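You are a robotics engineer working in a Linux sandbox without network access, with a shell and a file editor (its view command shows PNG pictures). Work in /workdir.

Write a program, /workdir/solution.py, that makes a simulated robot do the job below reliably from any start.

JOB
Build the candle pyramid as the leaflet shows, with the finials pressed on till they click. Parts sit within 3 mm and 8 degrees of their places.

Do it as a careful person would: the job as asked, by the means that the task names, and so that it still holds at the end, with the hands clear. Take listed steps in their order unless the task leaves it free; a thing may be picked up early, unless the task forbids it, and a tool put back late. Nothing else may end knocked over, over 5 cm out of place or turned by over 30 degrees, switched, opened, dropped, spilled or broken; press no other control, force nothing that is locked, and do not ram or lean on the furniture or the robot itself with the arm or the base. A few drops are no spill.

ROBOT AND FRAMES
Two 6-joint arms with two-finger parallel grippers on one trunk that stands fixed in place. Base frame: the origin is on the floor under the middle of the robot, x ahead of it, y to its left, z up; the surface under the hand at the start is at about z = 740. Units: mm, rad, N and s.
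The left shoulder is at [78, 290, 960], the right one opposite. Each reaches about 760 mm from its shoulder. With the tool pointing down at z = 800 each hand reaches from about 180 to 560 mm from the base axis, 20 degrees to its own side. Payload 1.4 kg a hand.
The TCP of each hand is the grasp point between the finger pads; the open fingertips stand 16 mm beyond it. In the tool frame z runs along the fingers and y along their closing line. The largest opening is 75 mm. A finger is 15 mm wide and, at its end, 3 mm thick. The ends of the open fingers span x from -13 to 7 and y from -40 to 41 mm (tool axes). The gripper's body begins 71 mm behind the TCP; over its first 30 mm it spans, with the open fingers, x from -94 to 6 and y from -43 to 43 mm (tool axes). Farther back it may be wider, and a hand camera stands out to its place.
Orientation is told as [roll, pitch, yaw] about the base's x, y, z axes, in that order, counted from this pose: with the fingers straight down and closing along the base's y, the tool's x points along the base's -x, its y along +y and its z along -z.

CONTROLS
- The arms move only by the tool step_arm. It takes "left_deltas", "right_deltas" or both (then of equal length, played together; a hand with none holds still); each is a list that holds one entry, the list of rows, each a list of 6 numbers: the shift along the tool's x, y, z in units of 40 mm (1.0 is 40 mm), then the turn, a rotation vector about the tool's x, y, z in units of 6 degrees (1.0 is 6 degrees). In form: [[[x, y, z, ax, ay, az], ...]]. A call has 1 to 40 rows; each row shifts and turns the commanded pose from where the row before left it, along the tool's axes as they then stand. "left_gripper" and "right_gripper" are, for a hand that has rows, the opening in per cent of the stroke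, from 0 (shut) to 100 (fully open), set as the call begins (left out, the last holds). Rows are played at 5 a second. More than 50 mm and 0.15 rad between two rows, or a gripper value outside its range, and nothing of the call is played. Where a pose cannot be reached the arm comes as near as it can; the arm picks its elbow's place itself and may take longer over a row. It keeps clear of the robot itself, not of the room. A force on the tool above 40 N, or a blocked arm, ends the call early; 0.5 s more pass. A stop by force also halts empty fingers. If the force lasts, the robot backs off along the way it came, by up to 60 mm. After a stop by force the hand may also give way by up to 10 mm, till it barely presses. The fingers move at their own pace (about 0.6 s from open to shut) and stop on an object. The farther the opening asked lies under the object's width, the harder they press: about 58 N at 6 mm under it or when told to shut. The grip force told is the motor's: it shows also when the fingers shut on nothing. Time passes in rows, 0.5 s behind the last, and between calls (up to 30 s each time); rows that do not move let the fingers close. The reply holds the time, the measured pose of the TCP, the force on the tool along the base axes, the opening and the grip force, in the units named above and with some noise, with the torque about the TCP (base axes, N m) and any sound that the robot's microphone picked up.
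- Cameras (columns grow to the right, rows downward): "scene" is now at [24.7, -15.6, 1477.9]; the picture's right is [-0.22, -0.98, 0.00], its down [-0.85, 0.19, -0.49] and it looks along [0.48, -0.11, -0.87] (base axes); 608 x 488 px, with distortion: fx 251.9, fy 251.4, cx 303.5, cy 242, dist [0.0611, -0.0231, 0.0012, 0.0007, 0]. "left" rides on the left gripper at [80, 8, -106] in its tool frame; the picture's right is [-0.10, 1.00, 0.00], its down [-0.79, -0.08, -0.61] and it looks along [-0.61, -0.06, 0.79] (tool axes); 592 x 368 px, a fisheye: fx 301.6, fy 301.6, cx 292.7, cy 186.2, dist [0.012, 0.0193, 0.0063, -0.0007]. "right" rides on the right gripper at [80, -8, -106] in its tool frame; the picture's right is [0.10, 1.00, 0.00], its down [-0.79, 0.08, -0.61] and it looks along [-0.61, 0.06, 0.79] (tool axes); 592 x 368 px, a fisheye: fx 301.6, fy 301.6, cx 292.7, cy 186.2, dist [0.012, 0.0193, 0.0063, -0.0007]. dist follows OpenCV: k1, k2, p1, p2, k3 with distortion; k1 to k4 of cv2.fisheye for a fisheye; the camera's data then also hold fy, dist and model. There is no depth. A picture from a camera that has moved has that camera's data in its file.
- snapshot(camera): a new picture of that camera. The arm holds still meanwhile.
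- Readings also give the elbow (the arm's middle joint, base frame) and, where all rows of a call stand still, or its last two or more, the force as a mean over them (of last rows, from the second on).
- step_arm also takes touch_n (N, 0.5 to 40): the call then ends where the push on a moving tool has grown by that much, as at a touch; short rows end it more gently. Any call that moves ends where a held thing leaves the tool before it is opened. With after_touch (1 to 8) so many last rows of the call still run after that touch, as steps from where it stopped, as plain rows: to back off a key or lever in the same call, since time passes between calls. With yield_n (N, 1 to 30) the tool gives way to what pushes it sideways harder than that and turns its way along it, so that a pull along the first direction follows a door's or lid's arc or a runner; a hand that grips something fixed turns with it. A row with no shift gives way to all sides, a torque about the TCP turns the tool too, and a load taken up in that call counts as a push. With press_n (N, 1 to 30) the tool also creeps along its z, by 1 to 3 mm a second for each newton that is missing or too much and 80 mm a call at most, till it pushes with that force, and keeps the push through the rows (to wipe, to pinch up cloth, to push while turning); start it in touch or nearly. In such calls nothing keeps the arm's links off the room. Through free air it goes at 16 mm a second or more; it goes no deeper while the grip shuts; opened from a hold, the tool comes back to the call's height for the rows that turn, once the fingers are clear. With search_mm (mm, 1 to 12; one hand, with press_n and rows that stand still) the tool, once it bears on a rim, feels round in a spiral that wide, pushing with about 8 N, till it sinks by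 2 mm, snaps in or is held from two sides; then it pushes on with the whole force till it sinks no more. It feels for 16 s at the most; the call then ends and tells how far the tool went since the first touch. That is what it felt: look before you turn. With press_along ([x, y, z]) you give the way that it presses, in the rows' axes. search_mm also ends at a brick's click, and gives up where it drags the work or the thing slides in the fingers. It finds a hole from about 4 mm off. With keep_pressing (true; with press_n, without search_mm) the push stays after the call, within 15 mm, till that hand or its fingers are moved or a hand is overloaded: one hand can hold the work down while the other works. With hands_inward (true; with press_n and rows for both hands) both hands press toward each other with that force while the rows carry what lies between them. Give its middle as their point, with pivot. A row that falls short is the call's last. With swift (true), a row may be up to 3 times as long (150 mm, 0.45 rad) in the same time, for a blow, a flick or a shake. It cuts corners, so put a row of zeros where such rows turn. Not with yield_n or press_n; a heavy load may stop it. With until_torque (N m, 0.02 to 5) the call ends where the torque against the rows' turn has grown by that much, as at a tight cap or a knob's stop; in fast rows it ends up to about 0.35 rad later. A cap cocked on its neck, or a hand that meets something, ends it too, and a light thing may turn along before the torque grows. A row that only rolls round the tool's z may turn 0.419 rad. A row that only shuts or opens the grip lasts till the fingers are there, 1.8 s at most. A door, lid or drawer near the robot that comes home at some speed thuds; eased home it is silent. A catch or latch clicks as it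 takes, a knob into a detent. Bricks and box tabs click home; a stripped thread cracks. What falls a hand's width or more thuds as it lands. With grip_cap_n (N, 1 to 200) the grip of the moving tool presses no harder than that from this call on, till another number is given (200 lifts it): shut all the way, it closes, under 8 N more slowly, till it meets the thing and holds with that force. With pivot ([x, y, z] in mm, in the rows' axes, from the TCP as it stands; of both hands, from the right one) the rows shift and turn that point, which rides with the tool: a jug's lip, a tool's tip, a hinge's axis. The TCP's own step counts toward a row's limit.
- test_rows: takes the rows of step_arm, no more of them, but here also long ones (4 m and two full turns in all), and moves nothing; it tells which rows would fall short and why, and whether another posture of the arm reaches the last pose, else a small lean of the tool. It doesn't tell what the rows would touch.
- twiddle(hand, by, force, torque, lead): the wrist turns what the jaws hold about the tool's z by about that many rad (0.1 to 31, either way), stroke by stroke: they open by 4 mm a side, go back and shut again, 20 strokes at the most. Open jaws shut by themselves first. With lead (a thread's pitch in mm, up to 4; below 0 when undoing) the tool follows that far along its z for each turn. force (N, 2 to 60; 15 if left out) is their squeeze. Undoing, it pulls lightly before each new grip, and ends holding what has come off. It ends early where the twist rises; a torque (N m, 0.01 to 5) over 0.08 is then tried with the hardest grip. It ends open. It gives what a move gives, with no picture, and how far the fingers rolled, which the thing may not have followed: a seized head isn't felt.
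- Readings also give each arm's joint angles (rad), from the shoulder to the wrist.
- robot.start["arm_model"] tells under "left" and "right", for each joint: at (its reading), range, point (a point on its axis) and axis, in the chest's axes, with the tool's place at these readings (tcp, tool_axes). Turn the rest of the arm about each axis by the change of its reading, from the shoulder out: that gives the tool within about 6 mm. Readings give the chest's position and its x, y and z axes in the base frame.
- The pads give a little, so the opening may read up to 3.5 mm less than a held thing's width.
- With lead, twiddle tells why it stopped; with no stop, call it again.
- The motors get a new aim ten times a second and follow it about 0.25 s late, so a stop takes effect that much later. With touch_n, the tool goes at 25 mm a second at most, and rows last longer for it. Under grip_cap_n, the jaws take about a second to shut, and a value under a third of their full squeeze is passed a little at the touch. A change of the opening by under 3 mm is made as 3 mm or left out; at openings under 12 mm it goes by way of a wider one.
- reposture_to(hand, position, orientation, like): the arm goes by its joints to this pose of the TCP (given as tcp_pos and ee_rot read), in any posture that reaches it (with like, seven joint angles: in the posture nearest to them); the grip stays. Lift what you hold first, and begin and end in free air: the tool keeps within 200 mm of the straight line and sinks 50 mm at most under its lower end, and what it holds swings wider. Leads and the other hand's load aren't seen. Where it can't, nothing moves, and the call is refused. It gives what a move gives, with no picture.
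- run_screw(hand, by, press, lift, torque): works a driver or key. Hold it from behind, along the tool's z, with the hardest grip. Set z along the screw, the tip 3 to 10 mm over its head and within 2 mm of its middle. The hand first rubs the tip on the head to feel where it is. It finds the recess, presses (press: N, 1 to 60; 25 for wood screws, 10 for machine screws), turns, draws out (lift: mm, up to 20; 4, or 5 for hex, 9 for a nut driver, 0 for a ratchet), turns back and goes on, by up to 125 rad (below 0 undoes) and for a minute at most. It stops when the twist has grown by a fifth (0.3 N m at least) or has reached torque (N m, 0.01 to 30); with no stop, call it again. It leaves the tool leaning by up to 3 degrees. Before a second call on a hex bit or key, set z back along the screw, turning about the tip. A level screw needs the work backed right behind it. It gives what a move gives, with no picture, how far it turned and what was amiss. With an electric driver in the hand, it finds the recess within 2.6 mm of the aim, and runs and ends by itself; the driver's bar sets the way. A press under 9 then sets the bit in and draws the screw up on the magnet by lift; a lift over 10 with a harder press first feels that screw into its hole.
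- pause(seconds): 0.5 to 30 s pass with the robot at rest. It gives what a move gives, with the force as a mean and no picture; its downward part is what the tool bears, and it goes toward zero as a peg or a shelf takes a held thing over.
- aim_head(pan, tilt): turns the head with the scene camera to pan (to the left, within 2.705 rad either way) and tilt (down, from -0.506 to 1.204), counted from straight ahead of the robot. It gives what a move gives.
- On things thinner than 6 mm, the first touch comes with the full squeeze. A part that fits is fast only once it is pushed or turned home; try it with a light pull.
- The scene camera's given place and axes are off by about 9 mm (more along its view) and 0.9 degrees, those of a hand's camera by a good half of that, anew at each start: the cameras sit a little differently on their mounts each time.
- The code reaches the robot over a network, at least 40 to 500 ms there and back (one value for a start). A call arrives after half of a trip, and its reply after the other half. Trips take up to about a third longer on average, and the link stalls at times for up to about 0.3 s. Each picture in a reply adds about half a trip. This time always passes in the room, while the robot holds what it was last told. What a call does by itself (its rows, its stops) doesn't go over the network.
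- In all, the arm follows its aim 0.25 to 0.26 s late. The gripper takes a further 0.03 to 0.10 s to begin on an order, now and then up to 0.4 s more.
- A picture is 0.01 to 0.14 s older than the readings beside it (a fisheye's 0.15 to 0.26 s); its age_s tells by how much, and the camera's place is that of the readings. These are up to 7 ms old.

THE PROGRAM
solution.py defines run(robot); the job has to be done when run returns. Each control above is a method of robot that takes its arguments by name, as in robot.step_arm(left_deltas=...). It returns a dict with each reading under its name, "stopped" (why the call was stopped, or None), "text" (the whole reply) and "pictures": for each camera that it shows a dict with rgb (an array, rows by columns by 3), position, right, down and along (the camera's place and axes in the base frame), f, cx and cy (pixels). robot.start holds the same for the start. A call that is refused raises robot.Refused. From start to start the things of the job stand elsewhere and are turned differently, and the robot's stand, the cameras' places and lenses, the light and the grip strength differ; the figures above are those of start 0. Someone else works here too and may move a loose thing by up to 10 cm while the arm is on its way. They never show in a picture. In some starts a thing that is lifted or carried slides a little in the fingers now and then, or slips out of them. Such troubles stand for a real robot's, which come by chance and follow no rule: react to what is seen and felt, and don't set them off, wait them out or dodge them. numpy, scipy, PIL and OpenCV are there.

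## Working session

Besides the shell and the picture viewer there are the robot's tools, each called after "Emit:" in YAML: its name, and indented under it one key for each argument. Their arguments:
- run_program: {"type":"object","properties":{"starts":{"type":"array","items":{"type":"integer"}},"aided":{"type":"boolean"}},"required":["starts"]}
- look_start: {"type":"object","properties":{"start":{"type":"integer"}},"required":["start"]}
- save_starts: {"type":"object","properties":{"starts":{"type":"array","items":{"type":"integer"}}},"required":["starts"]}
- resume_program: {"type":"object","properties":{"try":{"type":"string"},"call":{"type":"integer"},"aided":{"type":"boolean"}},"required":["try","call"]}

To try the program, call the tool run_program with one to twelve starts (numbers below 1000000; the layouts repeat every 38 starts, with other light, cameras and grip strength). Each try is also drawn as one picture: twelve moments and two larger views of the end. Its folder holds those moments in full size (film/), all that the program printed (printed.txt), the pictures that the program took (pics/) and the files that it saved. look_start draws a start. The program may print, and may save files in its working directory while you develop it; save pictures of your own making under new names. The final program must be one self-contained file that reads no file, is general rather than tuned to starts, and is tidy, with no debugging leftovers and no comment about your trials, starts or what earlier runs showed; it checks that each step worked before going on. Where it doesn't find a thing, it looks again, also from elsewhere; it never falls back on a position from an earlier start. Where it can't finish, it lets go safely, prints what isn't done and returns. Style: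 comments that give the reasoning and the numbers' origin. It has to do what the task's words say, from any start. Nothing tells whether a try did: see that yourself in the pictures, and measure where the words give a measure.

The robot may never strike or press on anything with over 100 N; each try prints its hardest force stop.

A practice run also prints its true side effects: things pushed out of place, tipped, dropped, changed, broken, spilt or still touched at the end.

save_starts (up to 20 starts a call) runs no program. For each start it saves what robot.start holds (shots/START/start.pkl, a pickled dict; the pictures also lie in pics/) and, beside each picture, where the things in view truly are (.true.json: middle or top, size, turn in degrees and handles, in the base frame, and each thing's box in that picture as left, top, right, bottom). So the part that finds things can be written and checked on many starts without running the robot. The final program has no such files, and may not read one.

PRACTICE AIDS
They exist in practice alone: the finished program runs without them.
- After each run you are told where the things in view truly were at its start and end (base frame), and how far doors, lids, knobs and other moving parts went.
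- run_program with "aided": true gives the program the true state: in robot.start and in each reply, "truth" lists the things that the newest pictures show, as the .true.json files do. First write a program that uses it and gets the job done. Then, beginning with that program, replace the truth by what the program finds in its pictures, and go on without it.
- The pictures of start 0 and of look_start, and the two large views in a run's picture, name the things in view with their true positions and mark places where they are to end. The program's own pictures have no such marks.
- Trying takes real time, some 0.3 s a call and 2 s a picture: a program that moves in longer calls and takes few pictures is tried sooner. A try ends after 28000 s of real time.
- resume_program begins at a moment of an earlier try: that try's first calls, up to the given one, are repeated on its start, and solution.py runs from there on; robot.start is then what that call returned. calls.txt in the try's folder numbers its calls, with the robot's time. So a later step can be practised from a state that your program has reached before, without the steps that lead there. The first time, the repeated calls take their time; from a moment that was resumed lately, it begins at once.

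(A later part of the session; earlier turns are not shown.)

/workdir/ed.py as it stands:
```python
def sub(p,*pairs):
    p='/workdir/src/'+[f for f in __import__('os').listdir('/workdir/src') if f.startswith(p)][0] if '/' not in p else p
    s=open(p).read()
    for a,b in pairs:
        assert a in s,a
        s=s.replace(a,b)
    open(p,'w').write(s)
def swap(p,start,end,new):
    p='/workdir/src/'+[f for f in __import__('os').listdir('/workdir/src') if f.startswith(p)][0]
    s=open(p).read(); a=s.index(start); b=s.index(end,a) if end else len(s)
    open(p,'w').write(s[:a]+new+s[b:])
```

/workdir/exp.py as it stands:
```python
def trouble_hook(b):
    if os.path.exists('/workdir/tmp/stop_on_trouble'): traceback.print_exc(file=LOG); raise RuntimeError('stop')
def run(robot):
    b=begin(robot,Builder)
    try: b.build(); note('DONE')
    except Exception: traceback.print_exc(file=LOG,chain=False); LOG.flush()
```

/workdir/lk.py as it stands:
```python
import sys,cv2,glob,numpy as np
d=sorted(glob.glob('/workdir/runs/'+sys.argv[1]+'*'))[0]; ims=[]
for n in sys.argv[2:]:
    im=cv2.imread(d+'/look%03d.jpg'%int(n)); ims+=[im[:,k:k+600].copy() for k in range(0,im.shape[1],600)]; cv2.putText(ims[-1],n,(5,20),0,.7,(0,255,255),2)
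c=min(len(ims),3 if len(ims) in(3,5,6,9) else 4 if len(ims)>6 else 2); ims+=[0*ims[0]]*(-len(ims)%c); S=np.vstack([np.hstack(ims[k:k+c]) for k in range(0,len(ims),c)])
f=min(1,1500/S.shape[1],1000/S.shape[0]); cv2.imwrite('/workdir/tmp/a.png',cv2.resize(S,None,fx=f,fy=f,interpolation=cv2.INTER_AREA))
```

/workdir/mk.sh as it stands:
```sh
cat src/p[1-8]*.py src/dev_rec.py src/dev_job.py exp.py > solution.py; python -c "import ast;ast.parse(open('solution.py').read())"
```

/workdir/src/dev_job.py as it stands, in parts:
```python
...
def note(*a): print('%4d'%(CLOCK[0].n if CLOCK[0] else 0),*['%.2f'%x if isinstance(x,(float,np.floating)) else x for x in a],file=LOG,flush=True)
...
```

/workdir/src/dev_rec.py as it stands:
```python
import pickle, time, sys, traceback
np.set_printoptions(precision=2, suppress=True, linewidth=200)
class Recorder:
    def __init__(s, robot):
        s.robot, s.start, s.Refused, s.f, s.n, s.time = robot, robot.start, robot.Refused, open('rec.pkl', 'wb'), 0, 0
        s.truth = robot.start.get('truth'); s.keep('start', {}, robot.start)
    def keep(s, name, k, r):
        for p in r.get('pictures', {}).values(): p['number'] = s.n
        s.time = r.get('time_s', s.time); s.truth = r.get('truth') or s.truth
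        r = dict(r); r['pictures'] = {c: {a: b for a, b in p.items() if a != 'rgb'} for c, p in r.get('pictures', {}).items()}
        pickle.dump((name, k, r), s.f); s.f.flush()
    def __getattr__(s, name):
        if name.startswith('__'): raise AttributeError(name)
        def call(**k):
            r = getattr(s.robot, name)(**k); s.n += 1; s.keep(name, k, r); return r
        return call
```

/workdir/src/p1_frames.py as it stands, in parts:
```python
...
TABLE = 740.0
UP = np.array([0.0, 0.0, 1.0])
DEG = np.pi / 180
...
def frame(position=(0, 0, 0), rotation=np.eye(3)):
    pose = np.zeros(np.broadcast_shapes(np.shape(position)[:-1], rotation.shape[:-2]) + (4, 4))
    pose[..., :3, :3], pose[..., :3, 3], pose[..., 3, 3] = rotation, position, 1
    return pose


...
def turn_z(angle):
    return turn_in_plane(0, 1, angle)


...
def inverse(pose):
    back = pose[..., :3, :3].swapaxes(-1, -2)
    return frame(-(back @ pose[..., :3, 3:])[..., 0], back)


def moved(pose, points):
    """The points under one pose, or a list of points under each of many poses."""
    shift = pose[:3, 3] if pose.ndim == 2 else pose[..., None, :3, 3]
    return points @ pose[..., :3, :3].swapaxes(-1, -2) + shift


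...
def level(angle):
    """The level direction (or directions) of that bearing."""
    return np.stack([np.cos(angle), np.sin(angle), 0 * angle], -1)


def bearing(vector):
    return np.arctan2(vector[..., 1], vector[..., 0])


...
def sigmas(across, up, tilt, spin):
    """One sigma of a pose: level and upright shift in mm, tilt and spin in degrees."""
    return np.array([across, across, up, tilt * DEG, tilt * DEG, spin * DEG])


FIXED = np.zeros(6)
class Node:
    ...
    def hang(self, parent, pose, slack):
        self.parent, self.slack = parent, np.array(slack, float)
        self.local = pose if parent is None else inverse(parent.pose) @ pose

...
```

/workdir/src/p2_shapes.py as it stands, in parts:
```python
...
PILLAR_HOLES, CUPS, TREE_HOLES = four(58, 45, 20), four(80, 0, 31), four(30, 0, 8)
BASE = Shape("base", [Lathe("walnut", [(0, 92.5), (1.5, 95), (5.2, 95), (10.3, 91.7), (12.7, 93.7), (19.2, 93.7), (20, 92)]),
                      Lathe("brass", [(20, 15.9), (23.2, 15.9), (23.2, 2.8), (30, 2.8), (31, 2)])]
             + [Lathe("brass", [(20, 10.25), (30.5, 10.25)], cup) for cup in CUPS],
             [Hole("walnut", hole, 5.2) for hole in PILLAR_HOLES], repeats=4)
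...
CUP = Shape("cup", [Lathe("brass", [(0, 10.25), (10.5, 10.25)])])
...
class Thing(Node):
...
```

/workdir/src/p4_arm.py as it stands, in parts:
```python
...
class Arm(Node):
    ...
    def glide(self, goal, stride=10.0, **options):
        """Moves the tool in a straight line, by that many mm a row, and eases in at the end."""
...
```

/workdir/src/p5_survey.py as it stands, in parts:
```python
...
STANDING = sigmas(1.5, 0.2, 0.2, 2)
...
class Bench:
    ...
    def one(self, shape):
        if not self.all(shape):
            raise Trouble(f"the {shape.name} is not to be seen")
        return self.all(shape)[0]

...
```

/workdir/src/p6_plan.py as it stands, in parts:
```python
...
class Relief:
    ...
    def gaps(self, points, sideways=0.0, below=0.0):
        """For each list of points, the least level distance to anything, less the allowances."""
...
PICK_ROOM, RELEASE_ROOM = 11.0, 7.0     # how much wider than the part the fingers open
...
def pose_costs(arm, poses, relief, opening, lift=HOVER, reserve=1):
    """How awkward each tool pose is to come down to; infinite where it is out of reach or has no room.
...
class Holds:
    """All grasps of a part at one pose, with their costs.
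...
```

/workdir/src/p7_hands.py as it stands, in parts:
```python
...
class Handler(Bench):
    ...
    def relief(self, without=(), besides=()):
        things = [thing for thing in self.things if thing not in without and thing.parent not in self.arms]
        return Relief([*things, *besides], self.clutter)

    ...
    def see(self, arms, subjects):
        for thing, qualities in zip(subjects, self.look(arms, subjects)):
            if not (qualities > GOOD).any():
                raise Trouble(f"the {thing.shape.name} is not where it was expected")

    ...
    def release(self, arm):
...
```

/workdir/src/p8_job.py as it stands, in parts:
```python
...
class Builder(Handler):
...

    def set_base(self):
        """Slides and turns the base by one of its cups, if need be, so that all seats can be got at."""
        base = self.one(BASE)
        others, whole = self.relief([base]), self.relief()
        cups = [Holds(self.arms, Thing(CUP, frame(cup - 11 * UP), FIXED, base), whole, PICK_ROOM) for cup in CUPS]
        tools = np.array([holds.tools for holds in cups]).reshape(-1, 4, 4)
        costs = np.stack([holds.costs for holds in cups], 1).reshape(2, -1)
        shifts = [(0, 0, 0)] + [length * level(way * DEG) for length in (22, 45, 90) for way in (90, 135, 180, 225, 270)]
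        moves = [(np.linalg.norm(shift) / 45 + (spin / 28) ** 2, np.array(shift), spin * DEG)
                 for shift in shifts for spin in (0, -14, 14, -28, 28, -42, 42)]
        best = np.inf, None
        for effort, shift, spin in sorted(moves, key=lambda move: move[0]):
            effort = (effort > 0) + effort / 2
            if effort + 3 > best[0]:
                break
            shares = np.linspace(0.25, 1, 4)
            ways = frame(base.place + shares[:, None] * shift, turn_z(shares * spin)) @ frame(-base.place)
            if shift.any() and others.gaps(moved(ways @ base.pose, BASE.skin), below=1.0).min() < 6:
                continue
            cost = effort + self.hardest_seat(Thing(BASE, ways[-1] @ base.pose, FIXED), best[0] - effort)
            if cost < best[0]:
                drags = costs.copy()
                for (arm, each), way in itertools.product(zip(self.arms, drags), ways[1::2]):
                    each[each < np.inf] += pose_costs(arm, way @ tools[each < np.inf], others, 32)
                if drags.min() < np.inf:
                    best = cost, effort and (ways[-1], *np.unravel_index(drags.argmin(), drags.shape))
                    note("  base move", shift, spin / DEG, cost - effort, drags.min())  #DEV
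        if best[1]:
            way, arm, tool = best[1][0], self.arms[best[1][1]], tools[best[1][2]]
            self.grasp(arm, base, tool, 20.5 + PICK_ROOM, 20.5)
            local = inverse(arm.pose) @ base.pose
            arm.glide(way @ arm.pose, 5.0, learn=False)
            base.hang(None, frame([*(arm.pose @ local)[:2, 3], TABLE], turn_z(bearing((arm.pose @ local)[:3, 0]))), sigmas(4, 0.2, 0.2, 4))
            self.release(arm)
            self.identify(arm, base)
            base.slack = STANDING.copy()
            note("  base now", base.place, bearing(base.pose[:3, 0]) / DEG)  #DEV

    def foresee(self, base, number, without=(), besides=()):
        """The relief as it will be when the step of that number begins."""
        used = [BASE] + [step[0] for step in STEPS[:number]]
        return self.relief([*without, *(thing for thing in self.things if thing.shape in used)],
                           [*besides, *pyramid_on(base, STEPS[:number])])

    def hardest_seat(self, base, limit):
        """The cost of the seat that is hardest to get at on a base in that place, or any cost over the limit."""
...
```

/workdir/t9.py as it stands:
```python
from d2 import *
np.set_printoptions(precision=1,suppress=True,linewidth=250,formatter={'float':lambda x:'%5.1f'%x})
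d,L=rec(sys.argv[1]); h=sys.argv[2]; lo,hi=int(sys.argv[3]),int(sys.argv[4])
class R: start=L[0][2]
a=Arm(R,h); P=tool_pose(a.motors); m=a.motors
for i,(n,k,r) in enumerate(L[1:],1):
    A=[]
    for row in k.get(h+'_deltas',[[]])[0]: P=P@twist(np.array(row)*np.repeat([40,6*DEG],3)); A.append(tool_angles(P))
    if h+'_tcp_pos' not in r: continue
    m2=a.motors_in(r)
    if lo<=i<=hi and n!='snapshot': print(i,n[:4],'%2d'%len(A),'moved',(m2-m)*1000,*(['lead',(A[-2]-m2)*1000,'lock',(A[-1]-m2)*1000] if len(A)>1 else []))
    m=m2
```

```bash
cd /workdir && grep -v '^  File\|^    [a-z~]' runs/025_start0/log.txt | head -20 | cut -c1-170; python t9.py 025_start0 right 50 57;python t9.py 025_start0 left 50 57; python lk.py 025 2 3
```

```text
  43 CHECKPOINT survey t=98 cpu=23
  43   base move [0 0 0] 28.00 8.54 5.37
  43   base move [0 0 0] -42.00 2.81 5.44
  45    settle 1 [-1.02 -0.25 -1.28] [ 0.01 -0.09  0.02]
  47   look 1 va75 ba67 arm [-1.2  0.7  0.6]
  47    settle 0 [ 0.41 -0.9   0.91] [-0.23  0.2   0.  ]
  49   look 2 cr69 va69 ba63 arm [-0.6  0.2 -0.6]
  51    settle 2 [-1.06  0.46 -0.18] [-1.17 -0.46 -0.22]
  51    at grasp [ 1.06 -0.46  0.18]
  52    opening 20.10 20.50 [-28.7   62.59  61.01]
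  57   look 3 cr75 va75 ba68 arm [ 0.1 -1.3  1.1]
  57 TROUBLE the base lies otherwise than it seemed
Traceback (most recent call last):
<run_path>.Trouble: the base lies otherwise than it seemed
Traceback (most recent call last):
RuntimeError: stop
50 step  5 moved [  1.1   3.4   0.5  12.6   3.9   0.3] lead [  2.4  29.1  -5.8  26.6  30.1  -9.1] lock [  2.4  -0.5  -5.8 -14.8  -6.3  -9.1]
51 step  5 moved [  0.2  -0.1  -0.1 -12.4  12.0  -0.2] lead [  3.4  -0.5  -5.3 -27.2  24.7  -8.6] lock [  3.4  -0.5  -5.3  -4.3 -13.9  -8.6]
52 step  4 moved [  0.2   0.2  -0.1   0.0  -3.7   0.0] lead [  3.2  -0.7  -5.2  -4.3 -10.1  -8.6] lock [  3.2  -0.7  -5.2  -4.3 -10.1  -8.6]
53 step 19 moved [143.6 -153.0 293.8 -134.3 413.5 763.9] lead [  8.3 -29.4  16.0  37.1  35.5  30.8] lock [  3.7  -1.8  -4.5   0.1  -0.9   3.1]
54 step  4 moved [  0.6   0.5  -0.4  -0.2  -1.4  -1.9] lead [  2.9  -1.1  -5.0  -7.0  -7.9  -6.9] lock [  2.9  -1.1  -5.0  -7.0  -7.9  -6.9]
55 step  4 moved [  0.4   0.0  -0.0  -0.0   1.5   0.1] lead [  2.5  -1.1  -5.0  -7.0  -9.3  -7.0] lock [  2.5  -1.1  -5.0  -7.0  -9.3  -7.0]
56 step  6 moved [ -1.2 -49.7 -33.3  78.7  -1.8  -0.5] lead [  4.8 -35.0 -24.1  38.5  -7.5  -8.3] lock [  4.8  -7.3  -3.0   1.4  -7.5  -8.3]
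50 step  0 moved [  0.0   0.0   0.0   0.0   0.0   0.0]
51 step  0 moved [  0.1   0.1  -0.1  -0.1  -0.1   0.1]
52 step  0 moved [  0.0   0.0   0.0   0.0   0.0   0.0]
53 step  0 moved [  0.0   0.0   0.0   0.0   0.0   0.0]
54 step  0 moved [  0.0   0.0   0.0   0.0   0.0   0.0]
55 step  0 moved [  0.0   0.0   0.0   0.0   0.0   0.0]
56 step  0 moved [  0.0   0.0   0.0   0.0   0.0   0.0]
```

View /workdir/tmp/a.png

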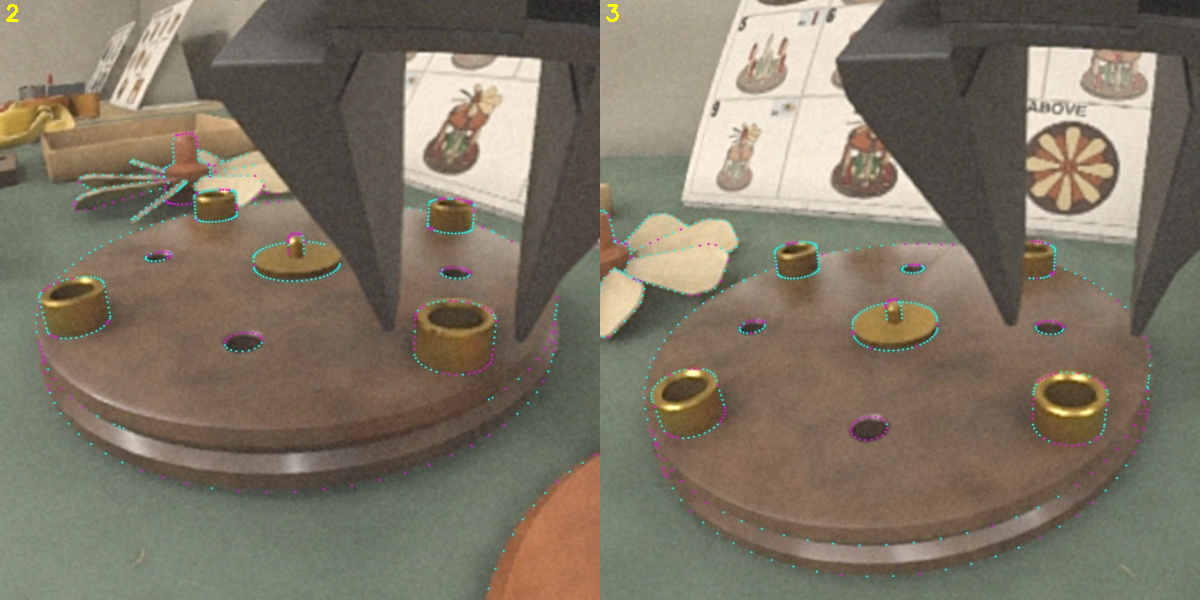

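```bash
cd /workdir && python - <<'E'
from ed import *
swap('p8','    def set_base','    def foresee','''    def set_base(self):
        """Slides and turns the base by one of its cups, if need be, so that all seats can be got at."""
        base = self.one(BASE)
        for _ in range(3):  # the cup turns a little in the grip, so one move may not do
            move = self.best_move(base)
            if not move:
                return
            way, arm, tool = move
            self.grasp(arm, base, tool, 2 * CUP.radius + PICK_ROOM, 2 * CUP.radius)
            local = inverse(arm.pose) @ base.pose
            arm.glide(way @ arm.pose, 5.0, learn=False)
            pose = arm.pose @ local
            base.hang(None, frame([*pose[:2, 3], TABLE], turn_z(bearing(pose[:3, 0]))), sigmas(6, 0.2, 0.2, 5))
            self.release(arm)
            self.see([arm], [base])
            base.hang(None, base.pose, STANDING)
            note("  base now", base.place, bearing(base.pose[:3, 0]) / DEG)  #DEV

    def best_move(self, base):
        """The move of the base that most eases its hardest seat for the least effort, with the arm and grasp for it."""
        others, whole = self.relief([base]), self.relief()
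        cups = [Holds(self.arms, Thing(CUP, frame(cup - 11 * UP), FIXED, base), whole, PICK_ROOM) for cup in CUPS]
        tools = np.array([holds.tools for holds in cups]).reshape(-1, 4, 4)
        shifts = [np.zeros(3)] + [length * level(way * DEG) for length in (20, 40, 80) for way in (90, 135, 180, 225, 270)]
        moves = [(1 + np.linalg.norm(shift) / 70 + (spin / 35) ** 2, shift, spin * DEG)
                 for shift in shifts for spin in (0, -14, 14, -28, 28, -42, 42)]
        least, best = self.hardest_seat(base, np.inf), None
        for effort, shift, spin in sorted(moves, key=lambda move: move[0]):
            shares = np.linspace(0.25, 1, 4)
            ways = frame(base.place + shares[:, None] * shift, turn_z(shares * spin)) @ frame(-base.place)
            if effort + 1.5 > least or shift.any() and others.gaps(moved(ways @ base.pose, BASE.skin), below=-1.0).min() < 11:
                continue
            cost = effort + self.hardest_seat(Thing(BASE, ways[-1] @ base.pose, FIXED), least - effort)
            if cost < least:
                drags = np.stack([holds.costs for holds in cups], 1).reshape(2, -1)
                for (arm, each), way in itertools.product(zip(self.arms, drags), ways[1::2]):
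                    each[each < np.inf] += pose_costs(arm, way @ tools[each < np.inf], others, 2 * CUP.radius + PICK_ROOM)
                if drags.min() < np.inf:
                    which, grasp = np.unravel_index(drags.argmin(), drags.shape)
                    least, best = cost, (ways[-1], self.arms[which], tools[grasp])
                    note("  base move", shift, spin / DEG, cost - effort, drags.min())  #DEV
        return best

''')
E
bash mk.sh; echo /workdir/runs/025_start0/state43.pkl > tmp/resume.txt
```

```text
(no output)
```

Emit:
resume_program:
  try: "025_start0"
  call: 43
  aided: true

```text
start 0: the program ran to its end; ended at 740 s after 365 calls; force stops 0; side effects: py tree2 is still touched; picture: runs/026_start0/film.png
truly, at the start (base frame, mm): pyramid base middle [585.0, -49.0, 755.0], turned -89.0 degrees; maple turntable middle [421.0, -306.0, 753.0], turned -14.0 degrees; cherry crown middle [585.0, -240.0, 752.0], turned -90.0 degrees; fan shaft middle [358.0, -184.0, 825.0], turned -90.0 degrees; vane wheel middle [608.0, 164.0, 763.0], turned -79.0 degrees; maple pillar middle [388.0, 221.0, 822.0], turned -85.0 degrees; turned tree middle [413.0, 6.0, 767.0], turned -91.0 degrees; red candle middle [334.0, 217.0, 780.0], turned -85.0 degrees; maple pillar middle [392.0, 174.0, 822.0], turned -85.0 degrees; turned tree middle [462.0, 83.0, 767.0], turned -58.0 degrees; red candle middle [338.0, 169.0, 780.0], turned -85.0 degrees; maple pillar middle [396.0, 126.0, 822.0], turned -85.0 degrees; turned tree middle [314.0, -151.0, 767.0], turned 135.0 degrees; red candle middle [342.0, 121.0, 780.0], turned -85.0 degrees; maple pillar middle [400.0, 78.0, 822.0], turned -85.0 degrees; turned tree middle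 [473.0, -200.0, 767.0], turned 84.0 degrees
truly, at the end (base frame, mm): pyramid base middle [576.0, -50.0, 755.0], turned -53.0 degrees; maple turntable middle [576.0, -50.0, 776.0], turned 21.0 degrees; cherry crown middle [585.0, -240.0, 752.0], turned -90.0 degrees; fan shaft middle [358.0, -184.0, 825.0], turned -90.0 degrees; vane wheel middle [608.0, 164.0, 763.0], turned -79.0 degrees; maple pillar middle [388.0, 221.0, 822.0], turned -85.0 degrees; turned tree middle [587.0, -78.0, 791.0], turned -146.0 degrees; red candle middle [334.0, 217.0, 780.0], turned -85.0 degrees; maple pillar middle [392.0, 174.0, 822.0], turned -85.0 degrees; turned tree middle [462.0, 83.0, 767.0], turned -58.0 degrees; red candle middle [338.0, 169.0, 780.0], turned -85.0 degrees; maple pillar middle [396.0, 126.0, 822.0], turned -85.0 degrees; turned tree middle [566.0, -21.0, 821.0], turned 117.0 degrees; red candle middle [342.0, 121.0, 780.0], turned -85.0 degrees; maple pillar middle [400.0, 78.0, 822.0], turned -85.0 degrees; turned tree middle [604.0, -39.0, 791.0], turned 78.0 degrees
Trouble: the tree has slid in the fingers.
```

```bash
cd /workdir; cat > lg.sh <<'E'
# lg.sh RUN [level] [from] [to]
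f=$(ls -d /workdir/runs/$1* | head -1)/log.txt; L=${2:-1}
awk -v lo=${3:-0} -v hi=${4:-99999} -v L=$L '/^ *[0-9]+ /{n=$1; s=substr($0,6); match(s,/^ */); if(n>=lo&&n<=hi&&(RLENGTH<L|| (L>=2&&RLENGTH<=L))&&!(L<4&&$2=="settle")&&!(L<3&&$2=="look")) {gsub(/  +/," "); print substr($0,1,150)}; next} /^[A-Za-z<]/&&!/^Traceback/{print substr($0,1,150)}' $f
E
bash lg.sh 026 4 | head -150
```

```text
 43 base move [0. 0. 0.] 28.00 8.54 5.37
 43 base move [-20. 0. 0.] -28.00 6.68 5.38
 43 base move [-20. 0. 0.] 28.00 3.53 5.40
 43 base move [-40. 0. 0.] 28.00 3.13 5.38
 43 base move [0. 0. 0.] -42.00 2.81 5.44
 43 base move [-14.14 14.14 0. ] -42.00 2.50 5.45
 43 base move [-20. 0. 0.] -42.00 2.33 5.44
 43 base move [-20. 0. 0.] 42.00 2.13 5.42
 45 look 1 cr68 va79 ba69 arm [-0.4 -0.1 0.5]
 46 settle 1 [-0.88 -0.14 -1.06] [-0.4 -0. -0.33]
 48 look 2 cr72 va75 ba67 arm [-0.1 0.7 -0. ]
 50 settle 2 [ 0.76 -0.15 0.04] [-0.75 0.34 0.26]
 50 at grasp [-0.76 0.15 -0.04]
 51 opening 20.20 20.50 [-64.5 -14.37 65.24]
 56 look 3 cr76 lo81 ba68 arm [-0.3 0.6 0.8]
 56 base now [570.13 -49.78 740.1 ] 126.96
 56 FETCH turntable for [570.11 -49.78 763.3 ] cost 2.67
 56 pick [ 416.39 -307.48 753.4 ] tilt 0 right 1.34 [ 0.56 -0.14 -0.82]
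 58 settle 0 [ 0.7 -0.09 1.3 ] [0.11 0.01 0.19]
 60 look 4 cr73 ba73 tu76 arm [-0.7 0.7 0.7]
 62 settle 2 [-0.04 -0.33 0.41] [1.08 0.16 0.54]
 64 look 5 cr71 ba64 tu79 arm [-0. -0.2 -0. ]
 65 settle 1 [-0.71 -0.16 -0.18] [ 0.18 -0.17 0.22]
 65 at grasp [0.71 0.16 0.18]
 66 opening 16.50 18 [13.49 -0.24 25.01]
 68 look 6 cr74 ba71 tu81 arm [ 0.3 -0.3 0.3]
 68 deliver SEAT [569.77 -49.9 776.63] 1.24 [ 0.46 0.35 -0.82]
 71 settle 1 [ 1.08 -0.4 0.11] [-0.22 -0.06 -0.15]
 72 observer [-70.89 264.55 58.22] 0.70 394 21
 75 look 7 va72 ba60 tu75 | va86 ba65 tu79 arm [-0.5 0.8 0.3]
 76 settle 1 [ 0.27 -1.2 0.09] [0.1 0. 0.02]
 79 look 8 va72 ba67 tu76 | cr78 ba62 tu89 arm [-0.5 0.1 -0.6]
 79 miss [1.18 1. ] h 4.72 [ 0.23 -0.16 0.3 ]
 83 settle 4 [-0.03 -0.19 0.08] [-0.42 -0.07 0.28]
 85 look 9 va72 ba69 tu78 | ba62 tu84 arm [ 0.4 -0.8 0.3]
 85 miss [-0.88 -0.11] h 2.37 [0.59 0.51 0.28]
 86 settle 1 [0.2 0.18 0.74] [-0.4 0.45 -0.38]
 88 look 10 va72 ba68 tu78 | cr77 ba62 tu84 arm [ 0.1 -0.4 -0.3]
 88 miss [-0.11 -0.08] h 2.32 [ 0.61 0.06 -0.38]
 89 dropped -2.13 [-0.75 -0.48] []
 90 glided 0.30 [ 0.3 -0.09] []
 92 look 11 va70 ba67 tu74 | cr87 ba65 tu86 arm [-0.5 0.3 -0.5]
 92 seen 0.91 [0.25 0.52]
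 97 look 12 va74 ba73 tu77 | cr76 ba65 tu83 arm [ 0.4 -0.4 -0.2]
 97 RESULT [0.14 0.49 0.46] 0.26
 98 CHECKPOINT turntable t=213 cpu=19
 98 FETCH tree for [593.34 -33.08 764.46] cost 2.84
 98 pick [ 469.09 -200.23 767.13] tilt 0 right 1.32 [ 0.61 0.22 -0.76]
 100 settle 0 [-0.85 -0.09 -0.97] [-0.24 -0.39 0.11]
 102 look 13 cr76 tu84 tr70 arm [-0.1 0.4 0.6]
 102 settle 0 [-0.83 0.31 -0.19] [ 0.17 -0.25 -0.1 ]
 104 look 14 cr74 tu62 tr72 arm [ 0.4 0.1 -0.2]
 105 settle 1 [-0.96 -0.19 -0.82] [-0.02 -0.39 -0.05]
 105 at grasp [0.96 0.19 0.82]
 106 opening 19.40 21.00 [15.93 0.37 23.23]
 108 look 15 cr79 tu75 tr69 arm [-1.2 -0.1 1.1]
 108 deliver SEAT [593.52 -32.21 791.91] 1.43 [ 0.59 0.3 -0.75]
 111 settle 1 [0.72 0.51 1.14] [ 0.04 0.16 -0.09]
 112 observer [-70.89 264.55 58.22] 0.58 372 54
 115 look 16 ba69 va75 tu77 tr72 | ba64 cr80 tu82 tr56 arm [-1.1 -0.1 -0.2]
 116 settle 1 [-0.75 -0.23 0.24] [-0.17 -0. -0.2 ]
 119 look 17 ba70 va70 tu81 tr67 | ba63 cr84 tu78 tr54 arm [ 0. -0.1 0.1]
 119 miss [-0.79 0.4 ] h 4.07 [ 0.12 -0.14 -0.04]
 121 settle 2 [0.22 0.2 0.17] [-0.19 -0.26 0.17]
 123 look 18 ba72 va71 tu80 tr69 | ba63 cr84 tu70 tr51 arm [ 0.2 0.3 -0.1]
 123 miss [-0.4 -0.29] h 3.01 [-0.04 -0.86 0.1 ]
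 124 dropped -0.93 [-0.72 -0.41] []
 125 glided 4.58 [3.32 1.21] []
 127 look 19 ba69 va72 tu44 tr70 | ba62 cr86 tu28 tr45 arm [-0.2 -0.9 -0.6]
 127 seen 3.24 [ 1.8 -0.11]
 132 look 20 ba70 va74 tu70 tr75 | ba63 cr83 tu82 tr70 arm [-0.1 0.1 0.9]
 132 RESULT [ 0.37 -0.64 0.49] 0.86
 133 CHECKPOINT tree t=277 cpu=24
 133 FETCH tree for [589.87 -73.21 764.41] cost 4.62
 133 pick [409.06 6.34 767.15] tilt 0 right 1.57 [ 0.48 0.17 -0.86]
 136 settle 1 [1.37 1.08 0.98] [-0.69 0.23 0.1 ]
 138 look 21 wi90 tu78 tr65 arm [-0.4 -0.1 0.7]
 139 settle 1 [ 0.56 -0.17 -1.22] [-0.37 -0.47 -0.28]
 141 look 22 lo96 wi88 tr74 arm [-0.4 -0.1 0.5]
 141 settle 0 [-0.6 -0.88 -0.64] [-0.43 -0.14 0.02]
 141 at grasp [0.6 0.88 0.64]
 142 opening 19.40 21.00 [12.36 -0.7 25.65]
 144 look 23 wi89 tu83 tr74 arm [ 0.3 -0.3 -0.1]
 144 deliver SEAT [589.76 -72.91 791.62] 2.57 [ 0.48 -0.2 -0.85]
 146 settle 0 [ 0.05 1.83 -1.87] [-0.02 -0.05 -0.04]
 147 observer [-136.94 237.19 58.22] 0.32 291 52
 150 look 24 ba75 cr71 tu77 tr74 | ba66 cr65 tu82 tr68 arm [-1.6 -0.2 -0.2]
 151 settle 1 [ 0.47 -0.17 -0.76] [0.18 0.28 1.08]
 154 look 25 cr73 tu82 tr72 | ba67 cr65 tu83 tr79 arm [0.2 0. 0. ]
 154 miss [-0.5 -2.18] h 2.42 [0.22 0.05 0.61]
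 168 settle 13 [1.33 0.91 1.51] [ 0.59 -0.68 -0.71]
 170 look 26 ba65 cr72 tu80 tr72 | ba67 cr65 tu83 tr75 arm [ 0.2 -0.1 0.6]
 170 miss [-0.01 0.01] h 0.42 [ 1.08 -0.44 0.59]
 182 settle 12 [0.16 0.27 0.7 ] [ 0.35 -0.48 -0.77]
 184 look 27 cr72 tu77 tr70 | ba66 cr49 tu84 tr69 arm [-0.3 -0.3 -0.7]
 184 miss [0.5 0.83] h 3.32 [0.68 0.09 2.06]
 198 settle 13 [4.93 2.38 8.66] [-0.3 0.12 0.1 ]
 200 look 28 ba61 cr74 tu69 tr72 | ba66 cr65 tu80 tr60 arm [ 0.3 -0. 0.2]
 200 miss [-0.48 -1.8 ] h -0.33 [ 0.64 -0.65 -0.64]
 214 settle 13 [0.16 0.1 1.44] [-0.25 -0.84 0.09]
 216 look 29 cr75 tu74 tr72 | ba41 cr66 tu82 tr78 arm [ 0.4 -0. 0.7]
 216 miss [1.16 2.81] h 0.80 [ 0.06 -3.01 6.4 ]
 230 settle 13 [1.01 0.49 0.16] [ 0.62 -1.27 -0.25]
 231 dropped -7.75 [-1.38 -1.26] []
 232 glided 8.25 [5.03 2.94] []
 234 look 30 ba64 cr72 tu74 tr76 | ba67 cr63 tu80 tr66 arm [-0.6 0.5 -1.5]
 234 seen 9.35 [2.18 1.26]
 238 settle 3 [ 0.2 -0.34 -0.98] [-0.07 0.04 0.3 ]
 241 look 31 ba62 cr75 tu72 tr71 | ba66 cr66 tu74 tr38 arm [0.1 0.1 0.7]
 241 miss [-0.17 -0.84] h -4.03 [-0.41 -0.49 1.48]
 255 settle 13 [4.82 2.63 9.38] [-0.19 0.45 -0.12]
 257 look 32 ba62 cr73 tu66 tr75 | ba65 cr63 tu78 tr66 arm [ 0.6 -0.2 0.2]
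 257 miss [-0.55 -2.48] h 1.28 [ 0.18 0.47 -0.39]
 271 settle 13 [-2.62 -1.78 -2.94] [ 0.39 -0.58 -0.13]
 273 look 33 cr74 tu78 tr72 | ba56 cr45 tu84 tr71 arm [ 0.1 -0.5 -0.4]
 273 miss [0.25 0.74] h 2.48 [-0.65 0. 4.1 ]
 287 settle 13 [2.04 1.18 2.13] [-0.43 0.19 -0.05]
 289 look 34 cr73 tu80 tr73 | ba52 cr37 tu83 tr69 arm [ 0.2 -0.2 -0.9]
 289 miss [-0.19 1.65] h 3.80 [ 0.06 -0.01 3.19]
 302 settle 13 [0. 0.12 0.65] [ 0.23 -0.62 0.56]
 304 look 35 cr75 tu79 tr71 | ba67 cr24 tu82 tr55 arm [ 0.9 -0.2 -0.2]
 304 miss [-0.47 0.16] h 2.18 [ 0.78 -0.34 0.78]
 306 settle 2 [-0.1 -0.15 -0.01] [ 0.13 -0.96 0.75]
 307 dropped 4.28 [3.39 2.7 ] []
 308 glided 7.17 [3.91 2.55] []
 310 look 36 ba61 cr74 tu52 tr72 | ba65 cr64 tu40 tr63 arm [-1.1 1.2 0.8]
 310 seen 6.43 [1.76 2.51]
 313 settle 2 [-0.16 -0.94 0.28] [ 0.05 -0.04 0.35]
 316 look 37 cr75 tu42 tr75 | ba68 cr66 tu47 tr64 arm [ 0.1 -1. 0.4]
 316 miss [-0.13 -2.61] h -1.56 [-2.23 -1.02 -0.03]
 320 settle 4 [0.37 0.22 0.45] [-0.49 -0.04 0.56]
 322 look 38 cr70 tu75 tr72 | ba66 cr66 tu81 tr41 arm [-0.9 0.7 -0.1]
 322 miss [1.45 3.25] h 4.12 [0.94 2.08 6.19]
 336 settle 13 [ 0.37 -0.14 -0.23] [-0.07 -0.72 -0.82]
 338 look 39 ba66 cr75 tu66 tr70 | ba67 cr64 tu79 tr49 arm [ 0.9 -0.5 -0.1]
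 338 miss [ 0.19 -1.19] h 2.63 [ 0.87 -0.94 -1.27]
 352 settle 13 [3.61 1.29 5.67] [-0.07 0.03 0.92]
 354 look 40 ba63 cr76 tu65 tr69 | ba68 cr66 tu71 tr42 arm [0.7 0.2 0.8]
 354 miss [-0.43 -2.13] h -4.35 [-0.76 0.31 0.72]
 360 settle 6 [ 0.06 0.17 -0.36] [ 0.43 -0.74 -0.17]
 362 look 41 ba65 cr75 tu63 tr72 | ba67 cr65 tu79 tr67 arm [-1.1 0.8 -1. ]
 362 miss [0.17 0.67] h 4.83 [0.88 0.54 0.04]
 376 settle 13 [3.17 1.83 5.43] [-0.18 0.07 -0.26]
 377 dropped -0.77 [2.15 1.04] []
 378 glided -0.50 [-0.44 -0.47] []
 380 look 42 ba63 cr74 tu47 tr69 | ba66 cr67 tu46 tr53 arm [ 0. -0.3 -0.1]
 380 seen -0.96 [-1.66 1.38]
 385 look 43 cr74 tu77 tr72 | ba65 cr66 tu80 tr71 arm [-0.2 -0.9 0.8]
 385 RESULT [-0.02 -0.22 0.54] 0.54
 386 CHECKPOINT tree t=685 cpu=37
```

```bash
cd /workdir && python lk.py 026 18 19 42; python t9.py 026_start0 right 81 83
```

```text
81 step  6 moved [  0.2   6.6   0.8  -1.0  -0.2  -0.1] lead [ 13.7  29.7   3.6 -12.4 -13.6  16.7] lock [ 13.3  -6.3   3.6 -12.3 -13.5  16.6]
82 step  7 moved [ -1.5  16.5 -21.8  -0.6  -2.3   1.9] lead [ -6.5  33.6  -4.9 -38.6 -25.4  26.6] lock [ 13.6  -2.4  11.6 -16.7 -15.2  18.7]
```

View /workdir/tmp/a.png

```text
The path /workdir/tmp/a.png does not exist. Please provide a valid path.
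```

```bash
cd /workdir && python lk.py 026 18 19 42
```

```text
(no output)
```

View /workdir/tmp/a.png

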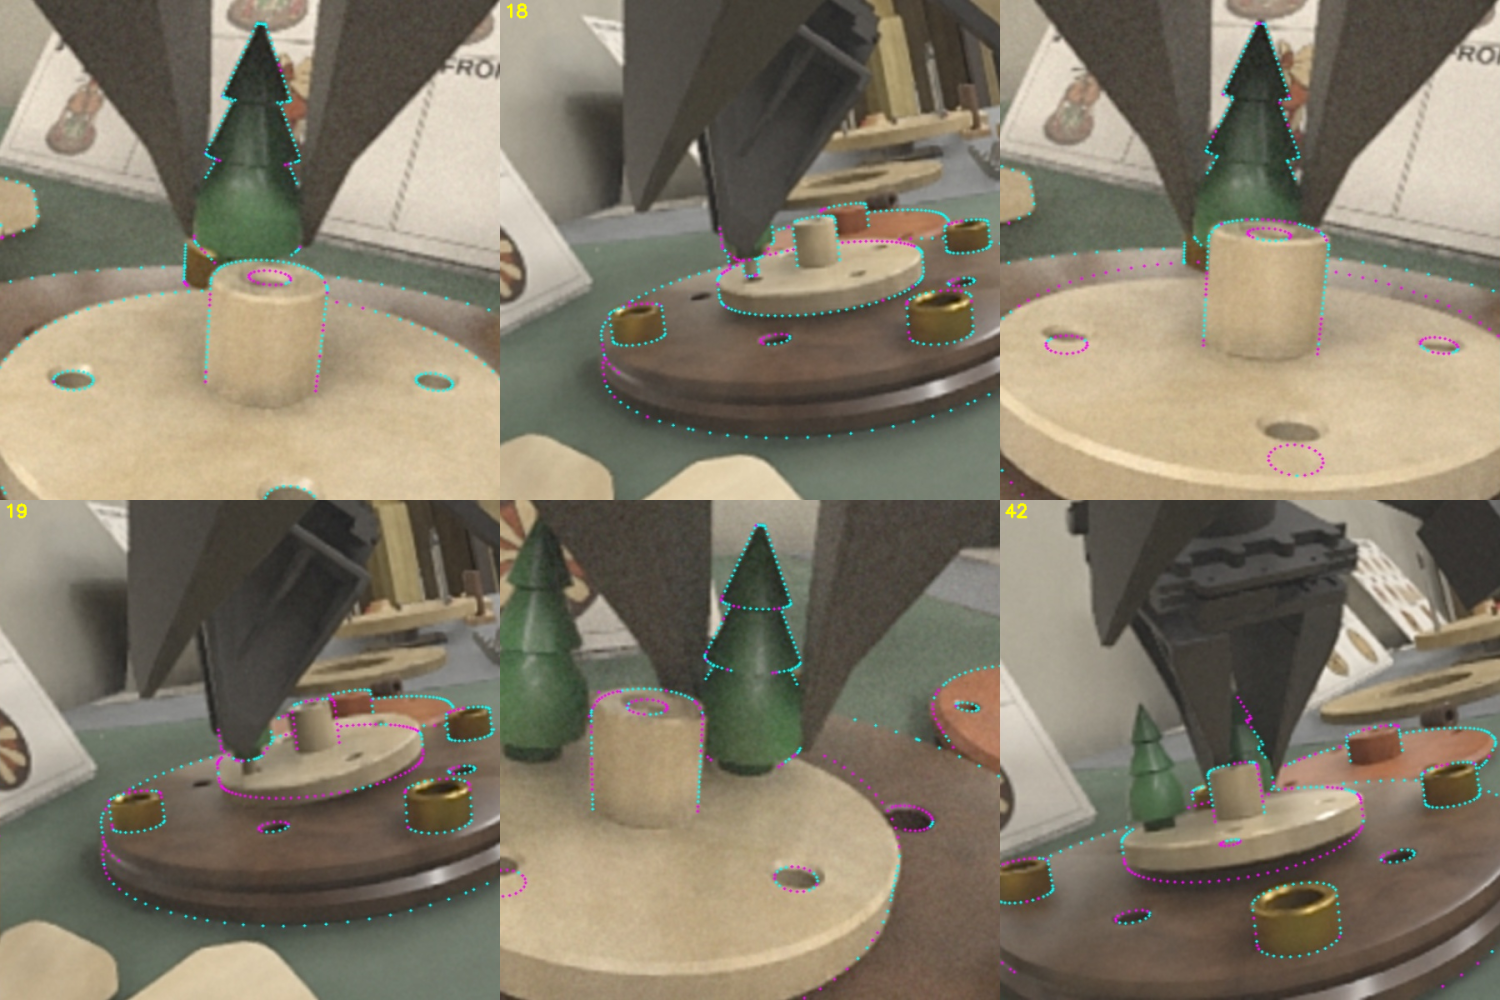

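```bash
cd /workdir && bash lg.sh 026 4 386; python lk.py 026 47 48
```

```text
 386 CHECKPOINT tree t=685 cpu=37
 386 FETCH tree for [561.05 -21.67 764.38] cost 5.27
 386 pick [ 309.36 -151.19 767.14] tilt 0 left 3.35 [ 0.56 -0.32 -0.77]
 389 settle 0 [0.57 0.85 0.09] [-0.24 -0.08 0.02]
 391 look 44 lo89 tu82 tr75 arm [ 2.3 -3. 0.8]
 392 settle 1 [0.55 0.93 1.27] [ 0.4 -0.84 0.25]
 394 look 45 lo86 tu86 tr60 arm [-0.1 -0.1 1.3]
 395 settle 1 [0.6 0.04 1.12] [ 0.39 0.15 -0.26]
 395 at grasp [-0.6 -0.04 -1.12]
 396 opening 19.60 21.00 [10.27 0.2 25.26]
 398 look 46 lo91 tu82 tr65 arm [ 0.7 0.1 -1.7]
 398 deliver SEAT [562.35 -21.57 791.62] 1.31 [ 0.42 -0.48 -0.77]
 401 settle 1 [-0.64 -0.38 0.92] [ 0.03 -0.09 0.44]
 402 observer [-110.04 -190.6 46.78] 0.36 545 259
 405 settle 2 [-1.21 0.06 -0.8 ] [-0.02 -0.17 0.01]
 408 look 47 ba62 cr65 tu79 tr70 | ba66 va67 tu80 tr41 arm [-1.1 -1.1 -0.7]
 408 TROUBLE the tree has slid in the fingers
<run_path>.Trouble: the tree has slid in the fingers
RuntimeError: stop[ WARN:0@0.021] global loadsave.cpp:275 findDecoder imread_('/workdir/runs/026_start0/look048.jpg'): can't open/read file: check file path/integrity
Traceback (most recent call last):
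  File "/workdir/lk.py", line 4, in <module>
    im=cv2.imread(d+'/look%03d.jpg'%int(n)); ims+=[im[:,k:k+600].copy() for k in range(0,im.shape[1],600)]; cv2.putText(ims[-1],n,(5,20),0,.7,(0,255,255),2)
                                                                                         ^^^^^^^^
AttributeError: 'NoneType' object has no attribute 'shape'
```

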